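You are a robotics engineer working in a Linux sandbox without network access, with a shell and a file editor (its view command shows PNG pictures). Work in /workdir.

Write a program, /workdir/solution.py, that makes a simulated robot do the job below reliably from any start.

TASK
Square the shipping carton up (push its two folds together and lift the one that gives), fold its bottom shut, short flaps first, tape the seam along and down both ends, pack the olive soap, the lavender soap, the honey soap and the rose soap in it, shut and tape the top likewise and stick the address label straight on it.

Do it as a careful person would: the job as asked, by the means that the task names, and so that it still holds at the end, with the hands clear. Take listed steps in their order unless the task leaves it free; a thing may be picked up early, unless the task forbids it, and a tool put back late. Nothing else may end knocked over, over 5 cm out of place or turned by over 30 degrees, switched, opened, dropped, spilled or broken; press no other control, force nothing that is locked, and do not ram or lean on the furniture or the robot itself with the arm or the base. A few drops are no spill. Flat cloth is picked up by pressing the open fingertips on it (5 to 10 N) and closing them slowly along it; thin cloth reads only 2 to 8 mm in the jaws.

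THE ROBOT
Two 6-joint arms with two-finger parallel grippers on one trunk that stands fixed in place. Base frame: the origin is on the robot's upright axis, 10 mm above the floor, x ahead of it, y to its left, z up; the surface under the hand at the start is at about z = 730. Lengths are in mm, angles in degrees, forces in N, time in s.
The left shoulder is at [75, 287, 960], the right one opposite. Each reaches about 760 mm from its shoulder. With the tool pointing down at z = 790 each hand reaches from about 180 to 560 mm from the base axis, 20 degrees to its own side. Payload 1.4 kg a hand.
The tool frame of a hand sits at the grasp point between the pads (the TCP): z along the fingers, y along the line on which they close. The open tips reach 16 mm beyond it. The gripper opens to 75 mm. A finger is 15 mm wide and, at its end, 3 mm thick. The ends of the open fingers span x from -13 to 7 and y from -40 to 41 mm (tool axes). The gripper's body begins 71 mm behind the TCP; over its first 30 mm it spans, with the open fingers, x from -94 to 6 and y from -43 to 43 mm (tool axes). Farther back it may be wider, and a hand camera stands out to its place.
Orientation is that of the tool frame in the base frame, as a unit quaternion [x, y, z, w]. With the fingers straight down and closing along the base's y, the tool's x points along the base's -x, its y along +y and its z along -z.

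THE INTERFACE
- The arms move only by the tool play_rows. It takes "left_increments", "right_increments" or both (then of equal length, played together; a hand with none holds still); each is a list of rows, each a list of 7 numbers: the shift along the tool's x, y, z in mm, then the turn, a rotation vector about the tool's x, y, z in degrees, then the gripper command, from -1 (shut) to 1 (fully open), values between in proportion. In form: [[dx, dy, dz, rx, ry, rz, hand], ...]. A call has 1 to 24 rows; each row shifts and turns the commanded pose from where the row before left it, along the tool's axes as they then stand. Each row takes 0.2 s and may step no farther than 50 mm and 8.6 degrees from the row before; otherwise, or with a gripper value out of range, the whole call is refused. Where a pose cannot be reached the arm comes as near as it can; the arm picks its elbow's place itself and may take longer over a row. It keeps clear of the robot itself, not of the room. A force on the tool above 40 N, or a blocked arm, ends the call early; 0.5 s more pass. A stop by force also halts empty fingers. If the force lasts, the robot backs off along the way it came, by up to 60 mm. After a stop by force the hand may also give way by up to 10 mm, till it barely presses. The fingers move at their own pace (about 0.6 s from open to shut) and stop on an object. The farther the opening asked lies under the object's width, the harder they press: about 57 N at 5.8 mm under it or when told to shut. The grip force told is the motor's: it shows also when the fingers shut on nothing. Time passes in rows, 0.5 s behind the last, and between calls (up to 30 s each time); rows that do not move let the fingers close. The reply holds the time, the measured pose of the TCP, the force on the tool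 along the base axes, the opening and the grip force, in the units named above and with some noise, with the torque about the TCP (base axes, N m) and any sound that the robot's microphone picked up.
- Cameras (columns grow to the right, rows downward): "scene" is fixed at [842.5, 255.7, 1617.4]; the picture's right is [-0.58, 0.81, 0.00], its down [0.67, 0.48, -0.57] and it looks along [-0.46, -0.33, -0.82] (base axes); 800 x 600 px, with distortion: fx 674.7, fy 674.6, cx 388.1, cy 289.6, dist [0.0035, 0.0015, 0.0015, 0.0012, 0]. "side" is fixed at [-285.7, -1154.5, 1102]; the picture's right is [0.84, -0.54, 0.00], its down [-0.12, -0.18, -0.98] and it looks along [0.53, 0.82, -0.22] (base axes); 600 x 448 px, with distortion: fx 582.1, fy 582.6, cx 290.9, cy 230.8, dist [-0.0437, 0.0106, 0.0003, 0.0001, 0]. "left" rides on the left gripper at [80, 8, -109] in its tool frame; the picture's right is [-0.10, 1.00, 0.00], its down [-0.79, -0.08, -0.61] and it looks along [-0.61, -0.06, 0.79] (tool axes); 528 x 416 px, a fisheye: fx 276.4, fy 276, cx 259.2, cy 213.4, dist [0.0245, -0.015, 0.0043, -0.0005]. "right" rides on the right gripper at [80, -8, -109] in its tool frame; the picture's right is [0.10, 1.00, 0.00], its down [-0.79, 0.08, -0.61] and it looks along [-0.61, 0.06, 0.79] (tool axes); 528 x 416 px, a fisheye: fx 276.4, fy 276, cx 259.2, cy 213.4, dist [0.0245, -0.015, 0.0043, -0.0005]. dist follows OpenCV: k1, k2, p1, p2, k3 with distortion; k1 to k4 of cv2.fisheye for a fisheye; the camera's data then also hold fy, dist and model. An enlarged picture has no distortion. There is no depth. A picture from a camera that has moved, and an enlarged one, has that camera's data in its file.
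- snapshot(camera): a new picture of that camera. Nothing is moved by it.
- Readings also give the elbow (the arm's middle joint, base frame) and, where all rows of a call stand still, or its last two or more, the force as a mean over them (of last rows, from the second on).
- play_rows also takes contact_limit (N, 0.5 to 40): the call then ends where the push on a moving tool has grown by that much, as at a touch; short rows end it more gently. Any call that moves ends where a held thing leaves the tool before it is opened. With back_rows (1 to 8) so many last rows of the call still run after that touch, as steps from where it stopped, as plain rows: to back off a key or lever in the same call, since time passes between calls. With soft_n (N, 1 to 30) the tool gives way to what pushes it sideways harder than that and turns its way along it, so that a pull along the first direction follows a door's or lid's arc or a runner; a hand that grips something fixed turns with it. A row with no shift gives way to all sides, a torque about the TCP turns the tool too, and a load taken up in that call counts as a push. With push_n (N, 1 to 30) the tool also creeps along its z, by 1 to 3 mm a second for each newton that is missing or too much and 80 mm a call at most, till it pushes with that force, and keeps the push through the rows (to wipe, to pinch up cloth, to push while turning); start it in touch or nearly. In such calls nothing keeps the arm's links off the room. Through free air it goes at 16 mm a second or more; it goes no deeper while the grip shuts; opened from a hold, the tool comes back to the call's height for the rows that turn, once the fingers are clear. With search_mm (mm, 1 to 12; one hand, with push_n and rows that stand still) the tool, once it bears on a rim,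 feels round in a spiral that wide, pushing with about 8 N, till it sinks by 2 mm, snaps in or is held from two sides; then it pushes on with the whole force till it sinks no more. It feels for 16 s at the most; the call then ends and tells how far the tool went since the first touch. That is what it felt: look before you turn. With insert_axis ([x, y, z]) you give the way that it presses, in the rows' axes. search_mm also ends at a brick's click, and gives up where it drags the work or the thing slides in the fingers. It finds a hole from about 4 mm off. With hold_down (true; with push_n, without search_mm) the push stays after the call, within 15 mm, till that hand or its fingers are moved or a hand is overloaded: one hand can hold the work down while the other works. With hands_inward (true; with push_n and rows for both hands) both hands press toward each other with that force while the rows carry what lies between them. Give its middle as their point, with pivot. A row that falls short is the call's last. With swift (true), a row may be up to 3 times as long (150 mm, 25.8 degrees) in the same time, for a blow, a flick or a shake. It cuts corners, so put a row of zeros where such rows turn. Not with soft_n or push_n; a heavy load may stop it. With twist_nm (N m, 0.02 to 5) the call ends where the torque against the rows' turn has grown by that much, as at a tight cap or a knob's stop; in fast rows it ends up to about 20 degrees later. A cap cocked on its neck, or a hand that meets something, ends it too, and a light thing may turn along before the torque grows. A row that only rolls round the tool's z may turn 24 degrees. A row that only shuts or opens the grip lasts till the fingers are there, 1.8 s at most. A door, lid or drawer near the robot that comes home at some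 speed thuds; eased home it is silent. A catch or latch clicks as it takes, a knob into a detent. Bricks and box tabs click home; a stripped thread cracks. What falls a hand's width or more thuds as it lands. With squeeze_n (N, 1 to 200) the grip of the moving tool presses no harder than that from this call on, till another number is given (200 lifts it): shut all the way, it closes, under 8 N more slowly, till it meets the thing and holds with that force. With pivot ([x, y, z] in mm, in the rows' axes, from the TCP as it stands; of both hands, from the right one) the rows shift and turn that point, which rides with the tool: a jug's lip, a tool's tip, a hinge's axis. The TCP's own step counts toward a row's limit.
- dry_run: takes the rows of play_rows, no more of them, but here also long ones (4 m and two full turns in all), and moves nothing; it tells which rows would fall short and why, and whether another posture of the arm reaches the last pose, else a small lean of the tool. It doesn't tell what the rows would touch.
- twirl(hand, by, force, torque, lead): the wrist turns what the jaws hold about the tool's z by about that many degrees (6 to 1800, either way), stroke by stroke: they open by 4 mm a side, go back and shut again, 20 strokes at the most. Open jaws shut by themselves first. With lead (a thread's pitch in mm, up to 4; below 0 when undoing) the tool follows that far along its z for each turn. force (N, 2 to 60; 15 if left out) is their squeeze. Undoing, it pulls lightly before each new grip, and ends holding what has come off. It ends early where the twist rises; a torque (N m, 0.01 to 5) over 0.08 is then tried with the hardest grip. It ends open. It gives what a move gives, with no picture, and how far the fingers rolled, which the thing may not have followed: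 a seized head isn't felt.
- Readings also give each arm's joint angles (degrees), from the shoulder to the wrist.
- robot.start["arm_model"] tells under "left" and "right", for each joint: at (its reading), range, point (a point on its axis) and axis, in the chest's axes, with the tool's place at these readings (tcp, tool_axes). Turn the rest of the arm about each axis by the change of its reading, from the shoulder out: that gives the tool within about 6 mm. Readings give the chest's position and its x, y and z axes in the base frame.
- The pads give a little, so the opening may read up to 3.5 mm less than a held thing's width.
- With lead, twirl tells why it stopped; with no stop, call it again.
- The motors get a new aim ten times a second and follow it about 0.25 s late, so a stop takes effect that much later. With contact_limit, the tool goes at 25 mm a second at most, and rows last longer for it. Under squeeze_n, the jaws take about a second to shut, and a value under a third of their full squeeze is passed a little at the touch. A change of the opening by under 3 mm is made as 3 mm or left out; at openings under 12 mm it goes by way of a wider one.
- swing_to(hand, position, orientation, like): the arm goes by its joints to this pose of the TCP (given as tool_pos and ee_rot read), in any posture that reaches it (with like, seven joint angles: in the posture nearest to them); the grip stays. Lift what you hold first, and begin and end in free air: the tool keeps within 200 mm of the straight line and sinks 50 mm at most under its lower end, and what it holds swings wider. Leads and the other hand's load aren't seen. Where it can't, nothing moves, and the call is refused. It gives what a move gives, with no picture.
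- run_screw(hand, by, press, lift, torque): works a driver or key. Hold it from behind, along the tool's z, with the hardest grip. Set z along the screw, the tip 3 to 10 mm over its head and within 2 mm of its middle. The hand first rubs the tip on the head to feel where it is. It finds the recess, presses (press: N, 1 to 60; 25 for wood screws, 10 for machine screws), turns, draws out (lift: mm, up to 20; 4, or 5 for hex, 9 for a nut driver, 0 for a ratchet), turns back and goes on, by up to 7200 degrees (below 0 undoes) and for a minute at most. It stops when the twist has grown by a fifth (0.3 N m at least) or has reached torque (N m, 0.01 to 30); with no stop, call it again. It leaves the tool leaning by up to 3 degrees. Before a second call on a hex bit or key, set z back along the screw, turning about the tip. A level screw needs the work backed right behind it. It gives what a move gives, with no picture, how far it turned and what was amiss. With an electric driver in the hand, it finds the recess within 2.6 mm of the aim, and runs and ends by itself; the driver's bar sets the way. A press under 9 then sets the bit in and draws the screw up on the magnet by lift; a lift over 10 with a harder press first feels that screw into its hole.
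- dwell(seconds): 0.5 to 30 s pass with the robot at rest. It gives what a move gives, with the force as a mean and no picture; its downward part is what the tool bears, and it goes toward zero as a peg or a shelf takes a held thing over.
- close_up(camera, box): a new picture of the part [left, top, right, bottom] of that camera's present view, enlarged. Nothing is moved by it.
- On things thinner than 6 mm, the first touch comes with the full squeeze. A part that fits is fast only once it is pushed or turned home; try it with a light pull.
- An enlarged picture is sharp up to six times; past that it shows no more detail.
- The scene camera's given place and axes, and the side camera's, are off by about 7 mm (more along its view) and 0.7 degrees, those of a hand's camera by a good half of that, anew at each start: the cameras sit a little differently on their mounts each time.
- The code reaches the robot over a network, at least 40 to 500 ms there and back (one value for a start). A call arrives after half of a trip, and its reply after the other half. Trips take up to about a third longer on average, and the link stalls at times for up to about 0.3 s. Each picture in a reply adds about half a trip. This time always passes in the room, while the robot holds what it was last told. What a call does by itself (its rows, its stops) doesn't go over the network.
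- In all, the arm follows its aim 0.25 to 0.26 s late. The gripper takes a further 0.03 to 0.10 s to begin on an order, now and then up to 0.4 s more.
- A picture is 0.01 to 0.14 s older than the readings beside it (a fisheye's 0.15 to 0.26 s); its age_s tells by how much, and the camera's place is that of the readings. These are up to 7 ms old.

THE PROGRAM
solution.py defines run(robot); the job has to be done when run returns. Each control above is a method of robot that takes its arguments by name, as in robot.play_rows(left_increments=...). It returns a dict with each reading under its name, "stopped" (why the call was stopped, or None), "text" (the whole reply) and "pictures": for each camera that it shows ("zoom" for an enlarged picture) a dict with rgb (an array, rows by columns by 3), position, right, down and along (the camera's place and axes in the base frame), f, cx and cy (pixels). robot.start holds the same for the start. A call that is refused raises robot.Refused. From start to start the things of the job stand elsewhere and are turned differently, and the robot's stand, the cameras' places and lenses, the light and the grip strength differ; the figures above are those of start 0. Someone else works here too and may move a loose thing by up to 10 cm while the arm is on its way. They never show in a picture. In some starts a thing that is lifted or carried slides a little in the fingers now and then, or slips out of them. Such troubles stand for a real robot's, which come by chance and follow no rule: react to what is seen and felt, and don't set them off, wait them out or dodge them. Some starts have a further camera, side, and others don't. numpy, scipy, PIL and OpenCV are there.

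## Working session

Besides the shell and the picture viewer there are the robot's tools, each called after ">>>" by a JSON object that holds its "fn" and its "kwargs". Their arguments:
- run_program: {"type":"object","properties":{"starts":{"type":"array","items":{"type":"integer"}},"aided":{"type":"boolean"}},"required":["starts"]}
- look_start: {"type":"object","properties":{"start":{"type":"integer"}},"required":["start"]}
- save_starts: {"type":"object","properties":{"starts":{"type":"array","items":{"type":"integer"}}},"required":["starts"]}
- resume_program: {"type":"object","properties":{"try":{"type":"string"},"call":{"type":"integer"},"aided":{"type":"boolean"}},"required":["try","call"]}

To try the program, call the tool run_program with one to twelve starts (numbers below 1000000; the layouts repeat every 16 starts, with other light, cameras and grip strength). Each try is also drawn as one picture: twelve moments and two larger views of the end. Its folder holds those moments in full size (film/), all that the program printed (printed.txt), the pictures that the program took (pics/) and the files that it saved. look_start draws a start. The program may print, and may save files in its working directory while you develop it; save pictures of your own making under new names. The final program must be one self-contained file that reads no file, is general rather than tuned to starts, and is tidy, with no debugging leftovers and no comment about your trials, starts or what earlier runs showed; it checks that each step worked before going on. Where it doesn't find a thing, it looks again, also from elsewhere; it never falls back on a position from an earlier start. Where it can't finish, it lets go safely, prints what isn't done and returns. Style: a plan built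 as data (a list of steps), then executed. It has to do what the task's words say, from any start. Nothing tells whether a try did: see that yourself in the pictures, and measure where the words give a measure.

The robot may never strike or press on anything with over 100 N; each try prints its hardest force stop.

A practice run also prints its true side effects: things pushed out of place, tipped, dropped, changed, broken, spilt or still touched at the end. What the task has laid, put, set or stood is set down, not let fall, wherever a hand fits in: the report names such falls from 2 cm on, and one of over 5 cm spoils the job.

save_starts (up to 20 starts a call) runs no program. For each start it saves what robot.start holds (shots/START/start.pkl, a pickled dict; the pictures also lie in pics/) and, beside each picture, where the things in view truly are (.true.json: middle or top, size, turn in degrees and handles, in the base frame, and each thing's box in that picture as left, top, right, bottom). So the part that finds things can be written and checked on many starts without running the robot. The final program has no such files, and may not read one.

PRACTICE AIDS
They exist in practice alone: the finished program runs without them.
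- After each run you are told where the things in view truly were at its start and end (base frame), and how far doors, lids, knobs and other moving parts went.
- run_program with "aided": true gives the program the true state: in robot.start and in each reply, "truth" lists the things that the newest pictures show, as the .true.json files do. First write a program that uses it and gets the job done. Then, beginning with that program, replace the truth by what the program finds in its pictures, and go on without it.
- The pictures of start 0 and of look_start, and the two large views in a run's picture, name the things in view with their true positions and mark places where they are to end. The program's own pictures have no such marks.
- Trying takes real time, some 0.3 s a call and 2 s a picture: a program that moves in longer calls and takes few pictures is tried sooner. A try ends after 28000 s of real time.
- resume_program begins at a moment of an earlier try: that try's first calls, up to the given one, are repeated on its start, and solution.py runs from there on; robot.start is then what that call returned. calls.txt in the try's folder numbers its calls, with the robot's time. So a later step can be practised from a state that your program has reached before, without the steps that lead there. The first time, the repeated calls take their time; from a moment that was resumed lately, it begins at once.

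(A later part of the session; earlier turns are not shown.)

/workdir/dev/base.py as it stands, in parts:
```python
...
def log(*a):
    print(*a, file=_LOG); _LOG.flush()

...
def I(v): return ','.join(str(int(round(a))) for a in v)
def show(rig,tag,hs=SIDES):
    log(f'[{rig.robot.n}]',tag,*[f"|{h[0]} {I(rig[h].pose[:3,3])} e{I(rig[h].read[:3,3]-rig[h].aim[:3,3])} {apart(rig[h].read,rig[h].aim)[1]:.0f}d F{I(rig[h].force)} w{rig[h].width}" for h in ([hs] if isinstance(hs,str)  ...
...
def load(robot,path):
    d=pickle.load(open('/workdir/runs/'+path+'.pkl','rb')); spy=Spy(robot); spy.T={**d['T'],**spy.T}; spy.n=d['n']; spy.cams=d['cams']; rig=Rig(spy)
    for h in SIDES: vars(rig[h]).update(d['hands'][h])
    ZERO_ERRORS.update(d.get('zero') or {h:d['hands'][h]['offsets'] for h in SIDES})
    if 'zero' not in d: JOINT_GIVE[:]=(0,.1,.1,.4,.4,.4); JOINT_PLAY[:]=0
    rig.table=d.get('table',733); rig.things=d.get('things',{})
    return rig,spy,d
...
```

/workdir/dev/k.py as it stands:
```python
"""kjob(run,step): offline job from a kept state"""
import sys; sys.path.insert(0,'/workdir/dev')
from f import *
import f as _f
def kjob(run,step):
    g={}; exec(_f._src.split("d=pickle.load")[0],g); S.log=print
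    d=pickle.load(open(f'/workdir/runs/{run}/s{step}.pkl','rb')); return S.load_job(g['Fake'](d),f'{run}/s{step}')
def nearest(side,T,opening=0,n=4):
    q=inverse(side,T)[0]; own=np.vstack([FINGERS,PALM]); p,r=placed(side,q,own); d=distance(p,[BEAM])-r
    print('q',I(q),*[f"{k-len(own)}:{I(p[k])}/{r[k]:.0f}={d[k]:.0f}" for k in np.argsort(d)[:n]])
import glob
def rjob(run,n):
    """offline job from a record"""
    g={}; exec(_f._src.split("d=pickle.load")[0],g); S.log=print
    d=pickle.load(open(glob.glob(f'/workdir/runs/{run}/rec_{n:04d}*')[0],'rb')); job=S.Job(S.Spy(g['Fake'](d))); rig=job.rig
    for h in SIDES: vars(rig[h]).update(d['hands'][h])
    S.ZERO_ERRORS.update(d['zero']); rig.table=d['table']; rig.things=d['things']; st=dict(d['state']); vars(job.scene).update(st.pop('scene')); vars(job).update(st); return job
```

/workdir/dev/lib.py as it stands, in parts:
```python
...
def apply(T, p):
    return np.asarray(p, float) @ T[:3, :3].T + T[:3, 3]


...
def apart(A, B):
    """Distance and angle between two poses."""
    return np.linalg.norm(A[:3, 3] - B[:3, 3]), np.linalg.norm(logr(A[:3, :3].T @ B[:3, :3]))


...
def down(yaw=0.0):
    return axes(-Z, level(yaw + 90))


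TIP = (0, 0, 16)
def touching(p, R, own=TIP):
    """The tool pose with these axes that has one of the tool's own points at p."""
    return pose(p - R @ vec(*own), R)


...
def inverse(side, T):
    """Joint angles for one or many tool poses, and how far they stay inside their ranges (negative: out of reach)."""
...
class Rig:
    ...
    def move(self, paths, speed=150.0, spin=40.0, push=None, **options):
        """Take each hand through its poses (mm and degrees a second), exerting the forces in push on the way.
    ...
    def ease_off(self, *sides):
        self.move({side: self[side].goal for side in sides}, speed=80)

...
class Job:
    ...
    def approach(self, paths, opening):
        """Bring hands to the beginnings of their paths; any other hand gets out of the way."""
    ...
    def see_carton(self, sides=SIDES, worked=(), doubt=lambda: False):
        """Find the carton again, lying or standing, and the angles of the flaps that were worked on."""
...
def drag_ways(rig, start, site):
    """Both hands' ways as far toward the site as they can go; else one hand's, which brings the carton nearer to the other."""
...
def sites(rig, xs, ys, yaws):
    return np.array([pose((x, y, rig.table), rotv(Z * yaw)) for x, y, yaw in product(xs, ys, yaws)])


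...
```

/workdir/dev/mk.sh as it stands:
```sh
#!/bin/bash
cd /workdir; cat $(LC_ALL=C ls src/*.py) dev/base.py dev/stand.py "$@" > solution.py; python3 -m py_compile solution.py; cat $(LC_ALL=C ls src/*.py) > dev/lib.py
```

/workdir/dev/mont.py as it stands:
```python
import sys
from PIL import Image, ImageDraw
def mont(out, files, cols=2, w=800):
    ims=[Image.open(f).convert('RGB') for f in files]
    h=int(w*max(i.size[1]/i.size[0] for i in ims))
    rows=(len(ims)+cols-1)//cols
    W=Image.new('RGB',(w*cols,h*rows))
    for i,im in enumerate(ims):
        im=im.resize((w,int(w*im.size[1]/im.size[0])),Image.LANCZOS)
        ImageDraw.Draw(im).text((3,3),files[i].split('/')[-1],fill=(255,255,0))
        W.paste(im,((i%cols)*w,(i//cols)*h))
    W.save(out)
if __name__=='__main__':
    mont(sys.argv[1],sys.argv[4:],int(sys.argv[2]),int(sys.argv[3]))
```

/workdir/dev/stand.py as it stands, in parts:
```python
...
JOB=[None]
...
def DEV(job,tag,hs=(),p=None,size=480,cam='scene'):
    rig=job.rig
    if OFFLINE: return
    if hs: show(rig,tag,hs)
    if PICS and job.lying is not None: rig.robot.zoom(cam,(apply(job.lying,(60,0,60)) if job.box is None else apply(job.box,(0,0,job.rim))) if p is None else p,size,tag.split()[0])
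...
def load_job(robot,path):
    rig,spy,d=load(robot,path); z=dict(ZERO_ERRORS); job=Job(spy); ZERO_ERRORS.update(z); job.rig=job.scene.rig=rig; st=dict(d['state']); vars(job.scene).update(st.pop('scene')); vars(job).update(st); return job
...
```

```bash
cd /workdir; cat dev/stand.py | cut -c1-240; grep -n "def fingertips" -A8 src/*.py
```

```text
OFFLINE=bool(os.environ.get('OFFLINE')); PICS=True
def state_of(job): return dict({k:v for k,v in vars(job).items() if k not in('rig','scene')},scene={k:v for k,v in vars(job.scene).items() if k!='rig'})
def record(job,kind,views,**more):
    if OFFLINE: return
    spy=job.rig.robot; V=[]
    for v in views: d={k:a for k,a in vars(v).items() if k not in('tints','clear','sparse_rays')}; d['rgb']=cv2.imencode('.png',v.rgb)[1]; V.append(d)
    pickle.dump(dict(kind=kind,views=V,T={n:t for n,t in spy.T.items() if t['n']>spy.moved},allT=spy.T,state=state_of(job),zero=ZERO_ERRORS,table=job.rig.table,things=job.rig.things,hands={h:vars(job.rig[h]) for h in SIDES},**more),open(f'r
JOB=[None]
def rel(A,B): T=inv(A)@B; return I([*T[:2,3],wrap(heading(T[:3,0]),180)])
def log_fit(scene,name,views,near,place,shown,amiss):
    if near is not None: record(JOB[0],name,views,near=near,place=place); log(f'  [{scene.rig.robot.n}] {name} {views[-1].side[0]} d {rel(near,place)} q {shown*100:.0f}/{amiss*100:.0f}')
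    elif shown<.38 or amiss>.1: log('  weak',name,round(shown,2),round(amiss,2))
def log_carton(job,views,state,shown,amiss,worked):
    record(job,'carton',views,got=state,worked=worked); old=job.lying if job.box is None else job.box; spy=job.rig.robot; T={n:t for n,t in spy.T.items() if t['n']>spy.moved}; tr=''
    if job.box is None: tr=[T[n]['now'] for n in('left wall','right wall') if n in T][:1]
    else:
        tr=['?']*4
        for n,t in T.items():
            if ('bottom' if job.rim>130 else 'top')+' flap' in n: tr[int(round(heading(apply(inv(state[0]),t['pivot']))/90))%4]=f"{t['now']:.0f}"
        tr=','.join(tr)+f' sh {state[2]:.0f}/'+''.join([f"{T[n]['now']:.0f}" for n in('left wall','right wall') if n in T][:1])
    log(f'  [{spy.n}] carton {views[-1].side[0]} {I(state[0][:2,3])},{heading(state[0][:3,0]):.0f} d {rel(old,state[0])} a {I(np.ravel(state[1]))} true {tr} q {shown*100:.0f}/{amiss*100:.0f}')
def log_held(job,view,values,shown,amiss):
    record(job,'held',[view]); log(f'  [{job.rig.robot.n}] held',I(10*values),f'q {shown*100:.0f}/{amiss*100:.0f}')
def log_roller(job,top,stops):
    h=job.rig['right']; p=apply(h.pose@h.held,ROLLER)
    if len(stops)>1: log('   roller',I(apply(inv(top),p)-(stops[-1][0],0,stops[-1][1])),'at',I(stops[-1]))
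    if len(stops)==2: DEV(job,'roll',(),p,380)
def DEV(job,tag,hs=(),p=None,size=480,cam='scene'):
    rig=job.rig
    if OFFLINE: return
    if hs: show(rig,tag,hs)
    if PICS and job.lying is not None: rig.robot.zoom(cam,(apply(job.lying,(60,0,60)) if job.box is None else apply(job.box,(0,0,job.rim))) if p is None else p,size,tag.split()[0])
def keep_job(job,name): keep(job.rig,name,state=state_of(job))
def load_job(robot,path):
    rig,spy,d=load(robot,path); z=dict(ZERO_ERRORS); job=Job(spy); ZERO_ERRORS.update(z); job.rig=job.scene.rig=rig; st=dict(d['state']); vars(job.scene).update(st.pop('scene')); vars(job).update(st); return job
def dev_run(robot,first=0,last=99,path=None,tries=1,resume=()):
    if robot.start['time_s']>1:
        def miss(p): d=pickle.load(open(f'/workdir/runs/{p[0]}/s{p[1]}.pkl','rb')); return sum(np.linalg.norm(d['hands'][h]['read'][:3,3]-robot.start[h+'_tool_pos']) for h in SIDES)
        path,first=min(resume,key=miss)
    global TRIES; TRIES=tries
    job=JOB[0]=load_job(robot,f'{path}/s{first}') if path else Job(Spy(robot))
    for k,(what,do,*args) in list(enumerate(PLAN))[first:last]:
        if k>first: keep_job(job,f's{k}')
        log(f'#{k} [{job.rig.robot.n}] {job.rig.reply["time_s"]:.0f}s',what)
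        if not carry_out(job,what,do,*args): log('GAVE UP'); return
    if k+1==len(PLAN): let_go(job); DEV(job,'done',(),None,400)
    keep_job(job,f's{k+1}'); log(f'#{k+1} [{job.rig.robot.n}] end')
def DEV_MISHAP(job,e):
    log(f'TROUBLE [{job.rig.robot.n}]',str(e)[:110] if isinstance(e,Trouble) else traceback.format_exc()[-900:],'@'+'>'.join(f'{x.name}' for x in traceback.extract_tb(e.__traceback__)[1:-1])); DEV(job,'fail')
def log_lift(job,lift,angle):
    if OFFLINE or angle>35: return
    r=job.rig; L=inv(job.lying); p=apply(L@r['right'].pose,(0,39*np.sign(lift[0][:3,1]@job.lying[:3,0]),16))
    log('   lift',angle,'r',I(p),'F',I(L[:3,:3]@r['right'].force),'l',I(apply(L@r['left'].pose,TIP)),'felt',round(apply(L@lift[2],(0,39*np.sign(lift[0][:3,1]@job.lying[:3,0]),16))[2],1))
    if os.environ.get('LIFTPIC') and angle in(2,12,35): DEV(job,'lift',(),apply(job.lying,(200,0,30)),300)
src/ab_room.py:58:def fingertips(normal, slope=15):
src/ab_room.py-59-    """Poses that touch a plane through the origin with the very tips of the shut fingers."""
src/ab_room.py-60-    own = np.vstack([FINGERS, PALM])
src/ab_room.py-61-    heights = normal @ ATTITUDES @ (own[:, :3] - TIP).T - own[:, 3]
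src/ab_room.py-62-    lowest = heights[:, :8].min(1)
src/ab_room.py-63-    rise = (heights[:, 8:] - lowest[:, None]) / np.linalg.norm(own[8:, :3] - TIP, axis=1)
src/ab_room.py-64-    return np.array([touching(-lowest[k] * normal, ATTITUDES[k]) for k in np.flatnonzero(rise.min(1) > sn(slope))])
src/ab_room.py-65-
src/ab_room.py-66-
```

```bash
cd /workdir; cat > dev/exp_d.py <<'E'
def run(robot):
    job=JOB[0]=load_job(robot,'095_start164/s4'); rig=job.rig
    def true():
        rig.robot.snapshot(camera='scene'); t=rig.robot.T['back wall']; return I(t['centre'])+f" {t['yaw']} n{rig.robot.n-t['n']}"
    start=job.lying; site=job.sites['square']
    for F,R,op in ((6,None,0),(12,None,0),(6,down(0),0),(6,down(0),30)):
        paths=drag_ways(rig,job.lying,site)
        if R is not None: paths={s:np.array([touching(apply(T,TIP),R) for T in p]) for s,p in paths.items()}
        log('F',F,R is not None,op,true())
        job.approach(paths,op)
        rig.move({s:p[1] for s,p in paths.items()},speed=50); show(rig,'on')
        for part in (1,slice(2,4),slice(4,-1)):
            rig.move({s:p[part] for s,p in paths.items()},speed=60,spin=20,push={s:(-F*Z,TIP) for s in paths})
            log('  ',*[f"{s[0]} off {I(apply(rig[s].pose,TIP)-apply(np.reshape(p[part],(-1,4,4))[-1],TIP))} F {I(rig[s].force)}" for s,p in paths.items()])
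            if part==slice(2,4): DEV(job,'drag',(),apply(rig['right'].pose,TIP),200); DEV(job,'drag',(),apply(rig['right'].pose,TIP),300,'side')
        rig.ease_off(*paths); rig.move({s:p[-1] for s,p in paths.items()})
        job.see_carton(); log('  ->',true())
        if apart(job.lying,site)[1]<12: start,site=site,start
E
dev/mk.sh dev/exp_d.py
```

```text
(no output)
```

>>> {"fn": "resume_program", "kwargs": {"try": "095_start164", "call": 81, "aided": true}}

```text
start 164: the program crashed; ended at 169 s after 1 calls; force stops 0; side effects: none; picture: runs/096_start164/film.png
truly, at the start (base frame, mm): shipping carton middle [359.0, -79.0, 748.0], turned -89.0 degrees; olive soap middle [266.0, 109.0, 763.0], turned 4.0 degrees; shipping carton inside top [320.0, -80.0, 825.0], turned -89.0 degrees; lavender soap middle [244.0, 250.0, 763.0], turned -32.0 degrees; honey soap middle [393.0, 88.0, 763.0], turned 168.0 degrees; rose soap middle [474.0, 269.0, 763.0], turned 86.0 degrees; address label middle [498.0, 149.0, 821.0], turned -89.0 degrees; shipping carton left bottom flap middle [279.0, -45.0, 755.0], turned to 0.0 degrees (shut 90.0, open 0.0); shipping carton front bottom flap middle [276.0, -80.0, 748.0], turned to 0.0 degrees (shut 90.0, open 0.0); shipping carton left wall middle [359.0, -44.0, 755.0], turned to 2.0 degrees (shut 90.0, open 0.0); label feeder middle [536.0, 150.0, 784.0], turned -89.0 degrees; shipping carton back bottom flap middle [279.0, -230.0, 757.0], turned to 0.0 degrees (shut 90.0, open 0.0); shipping carton left top flap middle [439.0, -42.0, 755.0], turned to 0.0 degrees (shut 90.0, open 0.0); shipping carton front top flap middle [443.0, -77.0, 748.0], turned to 0.0 degrees (shut 90.0,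 open 0.0); shipping carton back wall middle [362.0, -229.0, 757.0], turned to 178.0 degrees (shut 90.0, open 0.0); shipping carton right bottom flap middle [283.0, -265.0, 751.0], turned to -0.0 degrees (shut 90.0, open 0.0)
truly, at the end (base frame, mm): shipping carton middle [359.0, -79.0, 748.0], turned -89.0 degrees; olive soap middle [266.0, 109.0, 763.0], turned 4.0 degrees; shipping carton inside top [320.0, -80.0, 825.0], turned -89.0 degrees; lavender soap middle [244.0, 250.0, 763.0], turned -32.0 degrees; honey soap middle [365.0, 320.0, 763.0], turned 132.0 degrees; rose soap middle [474.0, 269.0, 763.0], turned 86.0 degrees; address label middle [498.0, 149.0, 821.0], turned -89.0 degrees; shipping carton back bottom flap middle [279.0, -230.0, 757.0], turned to 0.0 degrees (shut 90.0, open 0.0); label feeder middle [536.0, 150.0, 784.0], turned -89.0 degrees; shipping carton right bottom flap middle [283.0, -265.0, 751.0], turned to -0.0 degrees (shut 90.0, open 0.0); shipping carton front bottom flap middle [276.0, -80.0, 748.0], turned to 0.0 degrees (shut 90.0, open 0.0); shipping carton back wall middle [362.0, -229.0, 757.0], turned to 178.0 degrees (shut 90.0, open 0.0); shipping carton left bottom flap middle [279.0, -45.0, 755.0], turned to 0.0 degrees (shut 90.0, open 0.0); shipping carton right wall middle [363.0, -264.0, 751.0], turned to 2.0 degrees (shut 90.0, open 0.0); shipping carton left wall middle [359.0, -44.0, 755.0], turned to 2.0 degrees (shut 90.0, open 0.0); shipping carton back top flap middle [446.0, -227.0, 757.0], turned to 0.0 degrees (shut 90.0, open 0.0)
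truly, parts that move: shipping carton left bottom flap turns from 90 (shut) to 0 (open) degrees: 0 at the start, 0 to 0 on the way, 0 at the end; shipping carton front bottom flap turns from 90 (shut) to 0 (open) degrees: 0 at the start, 0 to 0 on the way, 0 at the end; shipping carton left wall turns from 90 (shut) to 0 (open) degrees: 2 at the start, 2 to 2 on the way, 2 at the end; shipping carton back bottom flap turns from 90 (shut) to 0 (open) degrees: 0 at the start, 0 to 0 on the way, 0 at the end; shipping carton left top flap turns from 90 (shut) to 0 (open) degrees: 0 at the start, 0 to 0 on the way, 0 at the end; shipping carton front top flap turns from 90 (shut) to 0 (open) degrees: 0 at the start, 0 to 0 on the way, 0 at the end; shipping carton back wall turns from 90 (shut) to 0 (open) degrees: 178 at the start, 178 to 178 on the way, 178 at the end; shipping carton right bottom flap turns from 90 (shut) to 0 (open) degrees: -0 at the start, -0 to -0 on the way, -0 at the end
Traceback (most recent call last):
  File "solution.py", line 3315, in run
    log('F',F,R is not None,op,true())
                               ~~~~^^
  File "solution.py", line 3310, in true
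    rig.robot.snapshot(camera='scene'); t=rig.robot.T['back wall']; return I(t['centre'])+f" {t['yaw']} n{rig.robot.n-t['n']}"
                                                                                              ~^^^^^^^
KeyError: 'yaw'
```

```bash
cd /workdir; R=$(ls -d runs/096*); cat $R/log.txt; python3 dev/mont.py dev/m.png 4 330 $R/0*drag.png
```

```text
Traceback (most recent call last):
  File "/workdir/dev/mont.py", line 14, in <module>
    mont(sys.argv[1],sys.argv[4:],int(sys.argv[2]),int(sys.argv[3]))
    ~~~~^^^^^^^^^^^^^^^^^^^^^^^^^^^^^^^^^^^^^^^^^^^^^^^^^^^^^^^^^^^^
  File "/workdir/dev/mont.py", line 4, in mont
    ims=[Image.open(f).convert('RGB') for f in files]
         ~~~~~~~~~~^^^
FileNotFoundError: [Errno 2] No such file or directory: 'runs/096_start164/0*drag.png'
```

View /workdir/dev/m.png

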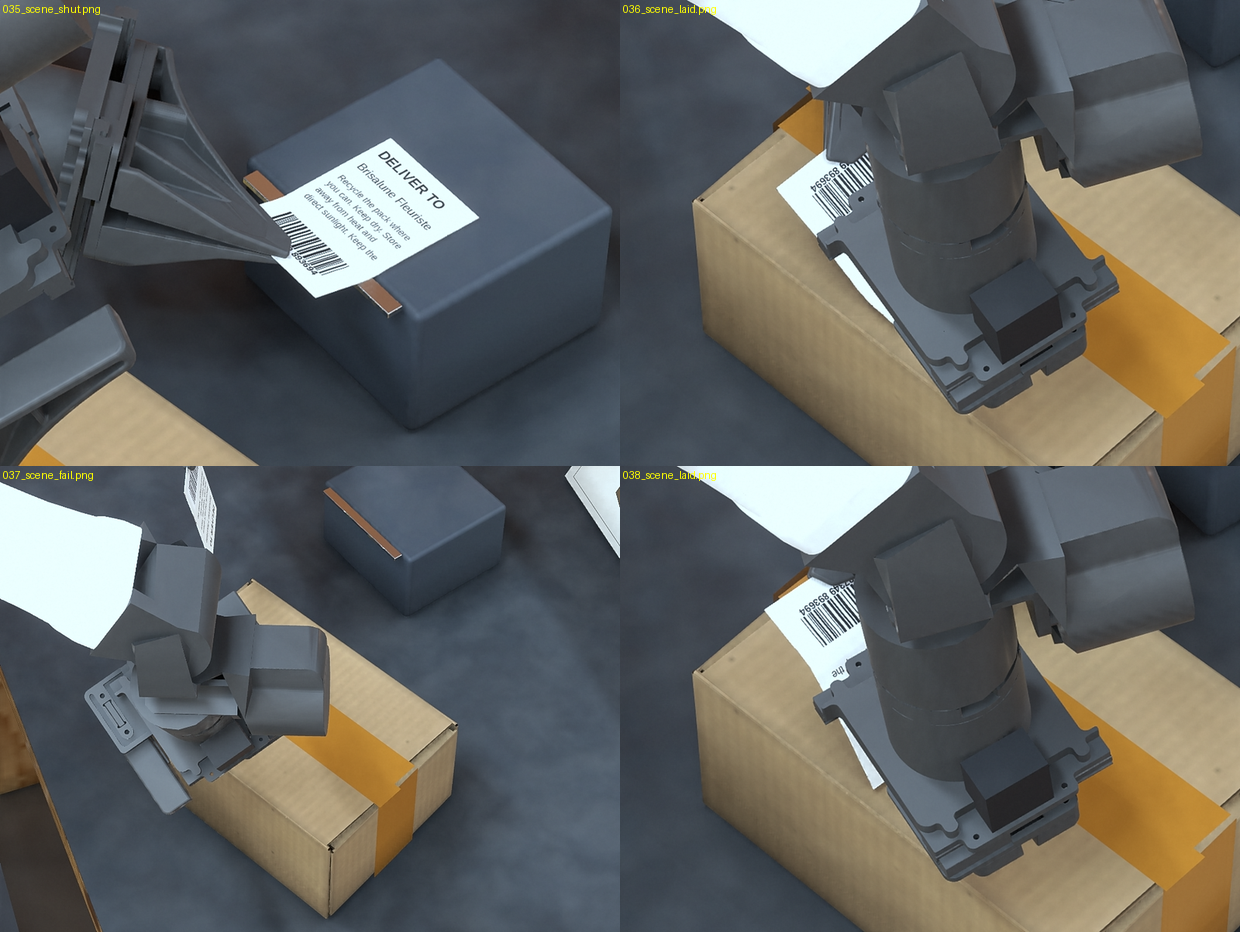

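```bash
cd /workdir; sed -i "s/ {t\['yaw'\]} n/ n/" dev/exp_d.py; dev/mk.sh dev/exp_d.py
```

```text
(no output)
```

>>> {"fn": "resume_program", "kwargs": {"try": "095_start164", "call": 81, "aided": true}}

```text
start 164: the program ran to its end; ended at 285 s after 69 calls; force stops 0; side effects: none; picture: runs/097_start164/film.png
truly, at the start (base frame, mm): shipping carton middle [359.0, -79.0, 748.0], turned -89.0 degrees; olive soap middle [266.0, 109.0, 763.0], turned 4.0 degrees; shipping carton inside top [320.0, -80.0, 825.0], turned -89.0 degrees; lavender soap middle [244.0, 250.0, 763.0], turned -32.0 degrees; honey soap middle [393.0, 88.0, 763.0], turned 168.0 degrees; rose soap middle [474.0, 269.0, 763.0], turned 86.0 degrees; address label middle [498.0, 149.0, 821.0], turned -89.0 degrees; shipping carton left bottom flap middle [279.0, -45.0, 755.0], turned to 0.0 degrees (shut 90.0, open 0.0); shipping carton front bottom flap middle [276.0, -80.0, 748.0], turned to 0.0 degrees (shut 90.0, open 0.0); shipping carton left wall middle [359.0, -44.0, 755.0], turned to 2.0 degrees (shut 90.0, open 0.0); label feeder middle [536.0, 150.0, 784.0], turned -89.0 degrees; shipping carton back bottom flap middle [279.0, -230.0, 757.0], turned to 0.0 degrees (shut 90.0, open 0.0); shipping carton left top flap middle [439.0, -42.0, 755.0], turned to 0.0 degrees (shut 90.0, open 0.0); shipping carton front top flap middle [443.0, -77.0, 748.0], turned to 0.0 degrees (shut 90.0, open 0.0); shipping carton back wall middle [362.0, -229.0, 757.0], turned to 178.0 degrees (shut 90.0, open 0.0); shipping carton right bottom flap middle [283.0, -265.0, 751.0], turned to -0.0 degrees (shut 90.0, open 0.0)
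truly, at the end (base frame, mm): olive soap middle [266.0, 109.0, 763.0], turned 4.0 degrees; shipping carton inside top [341.0, -96.0, 825.0], turned -80.0 degrees; lavender soap middle [244.0, 250.0, 763.0], turned -32.0 degrees; honey soap middle [365.0, 320.0, 763.0], turned 132.0 degrees; rose soap middle [474.0, 269.0, 763.0], turned 86.0 degrees; address label middle [498.0, 149.0, 821.0], turned -89.0 degrees; shipping carton left wall middle [373.0, -54.0, 755.0], turned to 2.0 degrees (shut 90.0, open 0.0); shipping carton left bottom flap middle [295.0, -68.0, 755.0], turned to 0.0 degrees (shut 90.0, open 0.0); shipping carton left top flap middle [452.0, -40.0, 755.0], turned to 0.0 degrees (shut 90.0, open 0.0); shipping carton front bottom flap middle [297.0, -103.0, 748.0], turned to 0.0 degrees (shut 90.0, open 0.0); shipping carton front top flap middle [462.0, -74.0, 748.0], turned to 0.0 degrees (shut 90.0, open 0.0); shipping carton back bottom flap middle [323.0, -251.0, 757.0], turned to 0.0 degrees (shut 90.0, open 0.0); shipping carton right bottom flap middle [333.0, -285.0, 751.0], turned to -0.0 degrees (shut 90.0, open 0.0); shipping carton back wall middle [405.0, -236.0, 757.0], turned to 178.0 degrees (shut 90.0, open 0.0); shipping carton right wall middle [412.0, -271.0, 751.0], turned to 2.0 degrees (shut 90.0, open 0.0); shipping carton back top flap middle [488.0, -222.0, 757.0], turned to 0.5 degrees (shut 90.0, open 0.0)
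truly, parts that move: shipping carton left bottom flap turns from 90 (shut) to 0 (open) degrees: 0 at the start, 0 to 0 on the way, 0 at the end; shipping carton front bottom flap turns from 90 (shut) to 0 (open) degrees: 0 at the start, 0 to 0 on the way, 0 at the end; shipping carton left wall turns from 90 (shut) to 0 (open) degrees: 2 at the start, 2 to 2 on the way, 2 at the end; shipping carton back bottom flap turns from 90 (shut) to 0 (open) degrees: 0 at the start, 0 to 0 on the way, 0 at the end; shipping carton left top flap turns from 90 (shut) to 0 (open) degrees: 0 at the start, 0 to 0 on the way, 0 at the end; shipping carton front top flap turns from 90 (shut) to 0 (open) degrees: 0 at the start, 0 to 0 on the way, 0 at the end; shipping carton back wall turns from 90 (shut) to 0 (open) degrees: 178 at the start, 178 to 178 on the way, 178 at the end; shipping carton right bottom flap turns from 90 (shut) to 0 (open) degrees: -0 at the start, -0 to -0 on the way, -0 at the end
```

```bash
cd /workdir; R=$(ls -d runs/097*); cat $R/log.txt; python3 dev/mont.py dev/m.png 4 330 $R/0*drag.png
```

```text
F 6 False 0 362,-229,757 n0
[86] on |l 356,-29,775 e-2,0,1 1d F-1,1,2 w0.0 |r 344,-305,783 e3,-1,5 1d F1,-1,1 w0.0
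   l off -3,0,-1 F 1,-1,11 r off 0,-2,2 F 0,0,1
   l off -5,5,-1 F -3,3,8 r off 0,-2,0 F -2,0,1
   l off -12,17,-2 F 0,0,13 r off 1,-1,0 F -4,1,2
  [98] carton l 360,-98,-93 d 5,6,0 a 2 true [2.0] q 88/2
  -> 364,-236,757 n0
F 12 False 0 364,-236,757 n0
[104] on |l 362,-35,777 e-1,-1,3 0d F0,0,1 w0.0 |r 351,-312,782 e5,-2,4 2d F1,1,1 w0.0
   l off -3,1,-2 F 0,0,16 r off -1,-2,-1 F 1,0,2
   l off -2,2,-3 F 1,0,18 r off -16,-4,-1 F -3,-1,4
   l off -4,10,-3 F 1,0,20 r off -28,-6,-3 F -7,-2,8
  [115] carton l 376,-102,-83 d 4,16,10 a 2 true [2.0] q 89/2
  -> 405,-236,757 n0
F 6 True 0 405,-236,757 n0
[121] on |l 368,-45,777 e-1,-2,2 0d F-3,3,1 w0.0 |r 370,-317,785 e4,-2,7 1d F-1,0,1 w0.0
   l off -1,-1,-2 F -2,3,7 r off 8,-2,1 F -2,0,1
   l off 0,-1,-2 F 4,-2,9 r off 10,-1,0 F -3,-1,1
   l off -1,4,-2 F -2,4,7 r off 9,-1,0 F -4,0,1
  [132] carton r 376,-100,-84 d -2,0,0 a 2 true [2.0] q 85/1
  -> 406,-236,757 n0
F 6 True 30 406,-236,757 n0
[138] on |l 367,-40,776 e-2,0,1 0d F-1,0,1 w30.0 |r 369,-313,785 e4,0,7 1d F0,0,2 w29.4
   l off -2,0,-2 F -1,2,9 r off 9,-1,2 F 0,0,1
   l off -2,1,-1 F 0,1,8 r off 10,-2,2 F -3,0,1
   l off -3,6,-1 F -3,4,8 r off 9,1,-1 F -4,-1,1
  [149] carton r 376,-99,-83 d 0,0,0 a 2 true [2.0] q 82/1
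  -> 405,-236,757 n0
```

```bash
cd /workdir/dev; cat > t.py <<'E'
from k import *
import os
for run in sorted(glob.glob('../runs/095*')+glob.glob('../runs/089*')+glob.glob('../runs/085*')):
    E={h:[] for h in S.SIDES}
    for f in sorted(glob.glob(run+'/rec_*.pkl')):
        d=pickle.load(open(f,'rb'))
        for h in S.SIDES:
            H=d['hands'][h]
            if H['holds']: continue
            e=S.inverse(h,H['read'])[0]-S.inverse(h,H['aim'])[0]
            if not E[h] or np.abs(e-E[h][-1]).max()>0.03: E[h].append(e)
    print(run[8:],*[f"{h[0]}{len(E[h]):3d} "+' '.join(f'{v:.2f}' for v in np.percentile(np.abs(E[h]),70,axis=0)) for h in S.SIDES])
E
OFFLINE=1 python3 t.py; grep -n "push=" ../src/*.py | cut -c1-200
```

```text
085_start128 l 27 0.96 0.45 0.53 0.66 1.26 0.94 r 20 0.51 0.29 0.50 0.48 0.39 0.44
085_start129 l 61 0.16 0.38 0.42 0.49 0.29 0.39 r 69 0.17 0.34 0.37 0.34 0.52 0.45
085_start130 l 46 0.32 0.67 1.03 1.18 0.53 0.74 r 47 0.59 0.61 0.62 0.72 0.87 0.43
085_start131 l 24 0.17 0.24 0.30 0.53 0.52 0.54 r 22 0.35 0.53 0.38 0.48 0.30 0.67
085_start132 l 24 0.20 0.28 0.49 0.47 0.71 0.64 r 19 0.36 0.33 0.77 1.00 0.34 0.85
085_start133 l 16 0.19 0.24 0.33 0.27 0.41 0.25 r 14 0.16 0.47 0.44 0.33 0.33 0.27
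085_start134 l 48 0.25 0.53 0.93 0.86 0.69 0.86 r 46 0.19 0.42 0.49 0.47 0.30 0.37
085_start135 l 32 0.43 0.43 0.58 0.66 0.50 0.98 r 20 0.33 0.49 0.79 0.70 0.43 0.49
085_start136 l 56 0.34 0.50 0.67 0.83 0.62 0.64 r 59 0.27 0.36 0.43 0.43 0.45 0.62
085_start137 l 17 0.21 0.36 0.37 0.60 0.36 0.53 r 22 0.41 0.21 0.37 0.27 0.45 0.54
085_start141 l 45 0.46 0.73 0.81 1.08 0.84 0.95 r 45 0.46 0.51 0.65 0.60 0.65 0.51
085_start142 l 47 0.65 1.04 1.32 0.85 0.69 0.99 r 43 0.23 0.61 0.91 0.84 0.52 0.97
089_start144 l 52 0.24 0.39 0.50 0.66 0.51 0.50 r 48 0.36 0.38 0.53 0.46 0.49 0.50
089_start147 l 46 0.44 0.67 1.03 1.16 0.84 1.06 r 51 0.44 0.69 1.16 1.17 0.31 0.73
089_start148 l 46 0.31 0.76 1.01 1.35 0.54 1.06 r 49 0.41 0.87 1.19 0.78 0.40 0.78
089_start149 l 14 0.15 0.24 0.38 0.50 0.39 0.28 r 19 0.14 0.31 0.20 0.39 0.35 0.45
089_start151 l 48 0.25 0.46 0.53 0.61 0.41 0.44 r 54 0.19 0.30 0.44 0.41 0.39 0.34
089_start152 l 41 0.24 0.46 0.64 0.89 0.47 0.41 r 48 0.45 0.45 0.47 0.50 0.33 0.61
089_start153 l 39 0.28 0.31 0.55 0.47 0.43 0.81 r 40 0.37 0.53 1.20 1.03 0.98 0.51
089_start154 l 46 0.62 1.10 1.31 1.51 0.78 0.61 r 49 1.10 0.90 1.40 0.88 0.77 0.80
089_start155 l 44 0.34 0.73 1.18 1.47 0.83 0.81 r 49 0.56 0.70 0.67 0.65 0.58 0.69
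089_start156 l 51 0.40 0.64 1.08 0.97 0.58 0.54 r 43 0.33 0.58 0.49 0.78 0.32 0.48
089_start157 l 50 0.43 0.50 0.58 1.09 0.83 0.50 r 50 0.30 0.35 0.44 0.38 0.39 0.37
089_start159 l 49 0.18 0.48 0.38 0.55 0.45 0.39 r 57 0.24 0.30 0.61 0.49 0.33 0.44
095_start164 l 33 0.19 0.46 0.40 0.62 0.26 0.38 r 20 0.89 0.44 1.27 0.81 0.91 0.35
095_start173 l 46 0.36 0.65 0.60 0.96 0.66 0.98 r 47 0.34 0.34 0.77 0.48 0.50 0.52
../src/ab_room.py:141:    def __init__(self, table, solids, other=None, push=None):
../src/b_rig.py:144:    def move(self, paths, speed=150.0, spin=40.0, push=None, **options):
../src/eb_square.py:82:    room, dislike = Room(rig.table, rig.solids("carton"), push=-6 * Z), 30 * presses[:, 2, 2] - np.abs(presses[:, 0, 3] - 75) / 40
../src/eb_square.py:111:                     push={side: (-6 * Z, TIP) for side in paths})
../src/eb_square.py:141:                 push={"left": (0.7 * force * along - 6 * Z, TIP), "right": (-force * along, TIP)})
../src/eb_square.py:148:    rig.move({"right": bend[0]}, speed=30, push=weight)
../src/eb_square.py:153:    rig.move({"right": bend}, speed=50, push=weight)
../src/f_flaps.py:79:        self.rig.move({self.side: self.path[part]}, speed=40, push={self.side: (self.forces[part], TIP)})
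../src/f_flaps.py:97:        rig.move({self.side: aside}, push={self.side: (self.forces[-1], TIP)})
../src/f_flaps.py:138:        job.rig.move({side: path[1:3]}, speed=40, push={side: (-6 * Z, TIP)})
../src/f_flaps.py:196:        rig.move({"right": wedge[1]}, speed=60, push={"right": (-6 * Z, (-50, 0, -18))})
../src/g_tape.py:58:                 push={"right": (vec(*force), apply(right.held, ROLLER))})
../src/g_tape.py:69:        rig.move({"left": hold[2]}, speed=40, push={"left": (-force * Z, TIP)})
../src/g_tape.py:84:    rig.move({"left": brace[1]}, push={"left": (-20 * Z, TIP)})
../src/h_turn.py:41:        rig.move(poses, speed=speed, spin=30, push=pushes)
../src/h_turn.py:69:    rig.move({side: paths[k, 1:3]}, speed=40, push={side: (-(4 + 2 * len(job.packed)) * Z, TIP)})
../src/j_label.py:138:        rig.move({other: on}, push={other: (-4 * Z, TIP)})
../src/j_label.py:175:             push={side: (np.outer((0, 0, 4, 4, 0, 0) * len(DABS), -Z), TIP)})
```

```bash
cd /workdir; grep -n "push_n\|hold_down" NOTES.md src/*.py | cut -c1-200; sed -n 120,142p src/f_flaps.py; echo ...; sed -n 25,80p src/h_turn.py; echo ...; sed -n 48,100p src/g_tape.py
```

```text
    rig.move({side: path[1]}, speed=80)
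    rig.grip({side: 0})
    check(rig[side].width > 1, "the flap is not in the fingers")


def leave_flap(rig, side, path):
    rig.move({side: path[-2]}, speed=50)
    rig.grip({side: 36})
    rig.move({side: path[-1]})


def spread_flaps(job):
    """Bend the long flaps a little outward, so that the short ones pass between them."""
    for k in (1, 3):
        crease = flap_frame(HERE, k, job.rim, job.shear)
        stops = [job.box, job.box @ crease @ turn(Y, -22) @ inv(crease), job.box]
        side, path = pinch_way(job, stops, job.rim, job.flaps, job.shear, which=[k])
        pinch(job, side, path)
        job.rig.move({side: path[1:3]}, speed=40, push={side: (-6 * Z, TIP)})
        DEV(job, 'spread', [side])
        leave_flap(job.rig, side, path)
        job.flaps[k] = 0
        job.see_carton([side])
...


def clasp_ways(rig, boxes, stops, without=()):
    """Ways for two fingertips that take the carton by its ends and lead the line between them through some poses."""
    return {side: end_way(rig, side, boxes, stops, without) for side in SIDES}


def clasp(job, boxes, stops):
    rig, paths = job.rig, clasp_ways(job.rig, boxes, stops)
    along = np.array([stops[0], *stops, stops[-1]])[:, :3, 0]
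    job.approach(paths, 0)
    for part, force, speed in ((1, 0, 40), (1, 9, 20), (slice(2, -1), 9, 60), (-2, 0, 40), (-1, 0, 80)):
        pushes = {side: (s * force * along[part], TIP) for side, s in zip(SIDES, (1, -1))}
        poses = {side: path[part].copy() for side, path in paths.items()}
        for side in SIDES:
            poses[side][..., :3, 3] += pushes[side][0] / 3
        rig.move(poses, speed=speed, spin=30, push=pushes)
        if speed == 60: DEV(job, 'clasp', SIDES, stops[-1][:3, 3], 550)


def shove_way(box, target, rim=RIM_BOTTOM_UP):
    boxes = np.array([blend(box, target, s) for s in (0, 0.5, 1)])
    return boxes, boxes @ pose({RIM_BOTTOM_UP: AXLE, RIM_SIDE: (0, 20, 110), RIM_UPRIGHT: (0, 0, 60)}[rim])


def rehearse_turn(job, box, without=()):
    check(distance(apply(box, ROLL_ROOM), job.rig.solids("carton", *without)).min() > 10, "there is no room to roll the carton")
    clasp_ways(job.rig, box @ ROLL, box @ ROLL_STOPS, without)
    stand_way(job, box @ ROLLED, BOX_HALF, without)


def check_site(box, site, allowed):
    check(vec(*apart(box, site)) @ (1, 2) < allowed, "the carton is not where it should be")


def draw_box(job):
    """Draw the carton to where both hands reach it, under one fingertip on its farther edge."""
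    rig, box = job.rig, job.box
    way = unit((400, -100, rig.table) - box[:3, 3])
    edge = box[:3, 3] - way / np.abs(way @ box[:3, :2] / (105, 72)).max() + (job.rim + 4) * Z
    paths = np.array([pose(edge + far * way + up * Z) for far, up in ((0, 50), (0, 0), (60, 0), (60, 50))]) @ ON_TOP[:, None]
    side, k = job.either_hand(paths, "the carton's top", 0, 20 * paths[:, 0, 2, 2])
    job.approach({side: paths[k]}, 0)
    rig.move({side: paths[k, 1]}, speed=50)
    rig.move({side: paths[k, 1:3]}, speed=40, push={side: (-(4 + 2 * len(job.packed)) * Z, TIP)})
    DEV(job, 'drawn', [side])
    rig.ease_off(side)
    rig.move({side: paths[k, 3]})
    job.box = pose(50 * way) @ box


def shove_box(job, site, rehearse):
    """Slide the carton to a site, unless a rehearsal goes through where it stands."""
    for _ in range(4):
        if possible(rehearse):
            return
...
    if job.taped == job.rim:
        with suppress(Trouble):
            return check_tape(job)
    shove_box(job, job.sites["work"], lambda: rehearse_tape(rig, job.box, job.rim))
    take_gun(job)
    top = job.box @ shift(0, 0, job.rim + 4)
    along = top[:3, 0]

    def draw(stops, force=(0, 0, 0), speed=50):
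        rig.move({"right": gun_at(top, stops) @ inv(right.held)}, speed=speed,
                 push={"right": (vec(*force), apply(right.held, ROLLER))})
        log_roller(job, top, stops)

    brace = brace_way(rig, top)
    hold = [top @ touching(vec(-80, 0, up), rotv(Y * -40) @ axes(-Z, Y)) for up in (60, 30, 0)]
    left.opening = 64
    rig.travel("left", hold[0])
    rig.move({"left": hold[1:2 + (job.taped == job.rim)]}, speed=50)
    force = 0
    for most in (14, 22, 22):
        force = min(most, force + 29 - left.force[2])
        rig.move({"left": hold[2]}, speed=40, push={"left": (-force * Z, TIP)})
    log('   hold', round(force), I(left.force))
    job.note_box(flaps=(90, 90, 90, 90))
    rig.travel("right", gun_at(top, STROKE)[0] @ inv(right.held))
    see_held_gun(job)
    draw([(BESIDE, -55, -15)])
    draw([(BESIDE, -55, -15), (BESIDE, -12, -15)], -4 * along, 40)
    draw([(BESIDE - 3, -10, -15), (BESIDE - 5, 4, -10), (110, 10, 0)])
    draw([(104, OVER, 5), (10, OVER, 15)], -6 * Z)
    job.taped = job.rim
    rig.ease_off("left")
    rig.move({"left": pose(-40 * along) @ hold[0]})
    left.opening = 0
    rig.travel("left", brace[0])
    rig.move({"left": brace[1]}, speed=50)
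    rig.move({"left": brace[1]}, push={"left": (-20 * Z, TIP)})
    log('   brace', I(apply(inv(top) @ brace[1], TIP)), I(apply(inv(top) @ left.pose, TIP)), I(left.force @ top[:3, :3]))
    draw([(-40, OVER, 35), (-90, OVER, 52), (-102, OVER, 53)], -6 * Z)
    draw([(-112, OVER, 54), (-BESIDE - 6, 6, 55), (-BESIDE - 9, -16, 55)])
    draw([(-BESIDE, -16, 55), (-BESIDE, -55, 55)], 4 * along, 40)
    log('   brace', I(apply(inv(top) @ left.pose, TIP)), I(left.force @ top[:3, :3]))
    draw([(-BESIDE, -55, 30)], 2 * along)
    draw([(-BESIDE - 40, -55, 15)])
    rig.ease_off("left")
    rig.move({"left": brace[0]})
    job.free("left")
    draw([(-BESIDE - 40, 40, 15)], speed=120)
    put_gun_down(job)
    check_tape(job)


def taped_share(views, face, along):
```

```bash
cd /workdir; cat src/e_job.py
```

```text
# ---------------------------------------------------------------- what is known of the work

SIGHTS = np.array([turn(Z, way) @ turn(X, -90 - steep) @ turn(Z, roll) @ shift(0, 0, -1) @ turn(X, -14)
                   for way in range(0, 360, 15) for steep in (30, 42, 54, 66, 78) for roll in range(-90, 91, 30)])
OVERVIEW = ((450, 250), (450, 0), (450, -250), (450, -500), (680, -400), (380, -720))
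RAKES = fingertips(Z, 12)
RESTS = np.array([(out, back, 110, 65, 0, 0) for out in (0, -20, 15, -40) for back in (-20, -35)])  # the right arm's


class Job:
    def __init__(self, robot):
        self.rig = Rig(robot)
        self.scene = Scene(self.rig)
        self.lying, self.shear, self.fold_level = None, 2, 0.0
        self.box, self.rim, self.flaps, self.taped = None, None, [0, 0, 0, 0], None
        self.sites, self.attempt, self.gun_amiss = {}, 0, False
        self.packed, self.handled = [], None
        self.peeled, self.label = None, None

    def look(self, side):
        view, hand = self.rig.look(side), self.rig[side]
        note_robot(view, hand.mount @ hand.mount_error)
        view.tints = tints(view, self.scene.casts[side])
        return view

    def sight(self, side, points, steep, far, earlier, toward):
        """The best pose from which a hand's camera sees some points, and how much it is disliked."""
        rig, hand, room = self.rig, self.rig[side], self.rig.room(side)
        cameras = np.concatenate([SIGHTS] * 3)
        reach = np.repeat(vec(1, 0.85, 1.2) * far, len(SIGHTS))
        dislike = np.abs(np.degrees(np.arcsin(cameras[:, 2, 3])) - steep) / 4 + np.abs(reach - far) / 40
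        dislike -= 25 * cameras[:, :3, 3] @ toward
        cameras[:, :3, 3] = points.mean(0) + cameras[:, :3, 3] * reach[:, None]
        poses = cameras @ inv(hand.mount)
        q, margin = inverse(side, poses)
        q, poses, eyes, dislike = (a[margin > 4] for a in (q, poses, cameras[:, :3, 3], dislike))
        if not len(q):
            return np.inf, side, None
        screens = [solid for own in rig.things.values() if distance(points, own).min() > 12 for solid in own]
        unseen = hidden(eyes, points, room.other[0][0], room.other[1] + 10)
        unseen |= entry(eyes[:, None], points - eyes[:, None], screens) < 1
        clearance = room.clearance(side, q, 75, hand.load)
        dislike += np.abs(q - hand.joints).max(1) / 30 + 20 * unseen.mean(1) + np.maximum(0, 45 - clearance) / 3
        dislike += 1000 * (clearance < 12) + sum(15 * step(np.linalg.norm(eyes - view.place[:3, 3], axis=1), 250, 50)
                                                 for view in earlier)
        return dislike.min(), side, poses[dislike.argmin()]

    def watch(self, sides, points, steep=60, far=380, earlier=(), toward=(0, 0, 0)):
        """A picture of some points by one of the given hands, from elsewhere than some earlier ones."""
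        rig = self.rig
        sights = [self.sight(side, np.array(points), steep, far, earlier, vec(*toward)) for side in sides]
        dislike, side, T = min(sights, key=lambda sight: sight[0])
        check(dislike < 500, "no camera gets a good view")
        rig.travel(side, T)
        if rig[side].opening < 70 and not rig[side].holds:
            rig.grip({side: 75})
        rig.rest()
        return self.look(side)

    def free(self, side, coming=()):
        """Take a hand up and out of the other's way, also of some poses that the other is going to take."""
        rig, hand, other = self.rig, self.rig[side], self.rig[OTHER[side]]
        poses = forward(side, RESTS * (1 if side == "right" else vec(-1, 1, 1, 1, 1, 1)))
        centres, radii = sweep(other.side, [other.pose, *coming], 75, other.load)
        marks = sum(Room(rig.table, rig.solids(), (centres, radii + margin)).ease(side, poses[:, None], 75, hand.load)
                    for margin in (0, 50))
        rest = poses[(marks - np.arange(len(poses))).argmax()]
        if sum(apart(rest, hand.goal)) > 5:
            rig.travel(side, rest)

    def approach(self, paths, opening):
        """Bring hands to the beginnings of their paths; any other hand gets out of the way."""
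        rig = self.rig
        for side in SIDES:
            other = OTHER[side]
            if side not in paths or other in paths and rig.room(other, *rig.things).ease(other, [paths[other][:1]])[0] < 15:
                self.free(side, paths[other])
        rig.grip(opening if isinstance(opening, dict) else dict.fromkeys(paths, opening))
        for side, path in paths.items():
            rig.travel(side, path[0])

    def either_hand(self, paths, what, opening, dislike, without=()):
        """The hand and the number of the path that are easiest, of some paths at the carton.

        A rehearsal, which leaves some things out, asks for a margin that the work itself may use up."""
        room = Room(self.rig.table, self.rig.solids("carton", *without))
        marks = np.array([room.ease(side, paths, opening) for side in SIDES])
        check(marks.max() > (1 if without else -6), f"no hand has a clear way to {what}")
        side, k = np.unravel_index(np.where(marks < 1, marks - 999, marks - dislike).argmax(), marks.shape)
        return SIDES[side], k

    def overview(self):
        return [self.watch(SIDES, [(*spot, self.rig.table)], 66, 420) for spot in OVERVIEW]

    def seek(self, name, sides=SIDES):
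        """Find a rigid thing again: where it last was, then from elsewhere, then all over the table."""
        scene, views = self.scene, []
        points = np.vstack([corners(solid) for solid in moved(KINDS[name].solids, scene[name])])
        for far in (330, 400):
            views.append(self.watch(sides, points, 68, far, views))
            if scene.find(name, views, scene[name]):
                return True
        return scene.find(name, views + self.overview())

    def see(self, name, sides=SIDES):
        check(self.seek(name, sides), f"the {name} is not to be seen")

    def confirm(self, side, name):
        """See from a hand over a thing that it still lies where it did."""
        scene, before = self.scene, self.scene[name]
        self.rig.rest()
        check(scene.find(name, [self.look(side)], before), f"the {name} is no longer under the hand")
        if name in SOAP_HUES and apart(before, scene[name])[1] > 90:
            scene.note(name, scene[name] @ turn(Z, 180))
        gap, angle = apart(before, scene[name])
        check(gap < 15 and angle < 10, f"the {name} has been moved")

    def hover(self, side, name, grasp, opening):
        """Go over a thing, ready to take it."""
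        self.rig[side].opening = opening
        self.rig.travel(side, shift(0, 0, 60) @ self.scene[name] @ grasp)
        self.confirm(side, name)

    def rake(self, name, points):
        """Draw a thing that no hand can take toward the robot, with shut fingertips set down behind one of its points."""
        rig, place = self.rig, self.scene[name]
        outline = np.vstack([corners(solid) for solid in rig.things[name]])
        rooms = [Room(rig.table, rig.solids(*without)) for without in ((), (name,))]
        for veer, point, side, behind in product((0, -35, 35), apply(place, points), SIDES, (35, 55, 75, 95)):
            way = level(heading(point - ARM_BASE[side]) + veer)
            before, after = (distance(outline - far * way, rig.solids(name)).min() for far in (0, 70))
            if after < min(before, 5) or self.scene.inland(point - 90 * way) < 10:
                continue
            paths = np.array([shift(*(point + far * way)[:2], rig.table + up)
                              for far, up in ((behind, 80), (behind, 14), (-50, 14), (-35, 14), (-35, 80))]) @ RAKES[:, None]
            paths = paths[inverse(side, paths[:, 1])[1] > 2]
            marks = np.minimum(rooms[0].ease(side, paths[:, :2]), rooms[1].ease(side, paths[:, 2:]))
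            if marks.max(initial=0) > 3:
                path = paths[np.where(marks > 3, marks - 30 * paths[:, 0, 2, 2], -99).argmax()]
                log('  rake', side[0], I(point), veer, behind, 'tilt', round(math.degrees(math.acos(-path[0, 2, 2]))))
                self.approach({side: path}, 0)
                rig.move({side: path[1:]}, speed=60)
                DEV(self, 'raked', [side], point, 420)
                return self.scene.note(name, pose(-70 * way) @ place)
        raise Trouble(f"no hand can move the {name}")

    def note_tube(self, lying, shear):
        self.lying, self.shear = lying, shear
        self.rig.things["carton"] = tube_solids(lying, shear)

    def note_box(self, box=None, flaps=None, shear=None):
        self.box = self.box if box is None else box
        self.flaps = self.flaps if flaps is None else list(flaps)
        self.shear = shear or self.shear
        self.rig.things["carton"] = carton_solids(self.box, self.rim, self.flaps, self.shear)

    def see_carton(self, sides=SIDES, worked=(), doubt=lambda: False):
        """Find the carton again, lying or standing, and the angles of the flaps that were worked on."""
        views = []
        for allowed in (0.12, 0.2, 0.3):
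            before = self.lying if self.box is None else self.box
            if self.box is None:
                points = np.vstack([corners(solid) for solid in tube_solids(self.lying, self.shear)])
                views.append(self.watch(sides, points, 55, 420, views, -0.4 * self.lying[:3, 1]))
            else:
                self.note_box()
                points = apply(self.box, [(x, y, self.rim) for x in (-110, 0, 110) for y in (-75, 75)])
                views.append(self.watch(sides, points, earlier=views))
            layers = self.scene.layers("carton", views, packed_look if self.packed else card_look, points.mean(0))
            if self.box is None:
                *state, shown, amiss = fit_tube(views, layers, self.lying, self.shear)
                log_carton(self, views, state, shown, amiss, worked)
                self.note_tube(*state)
            else:
                *state, shown, amiss = fit_box(views, layers, self.box, self.rim, self.flaps, self.shear, worked)
                log_carton(self, views, state, shown, amiss, worked)
                self.note_box(*state)
            surprise = vec(*apart(before, state[0])) @ (1, 2) > 60 or len(views) == 1 and doubt()
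            if shown > 0.4 and amiss < allowed * shown and not surprise:
                return views
        raise Trouble("the carton is not to be made out")
```

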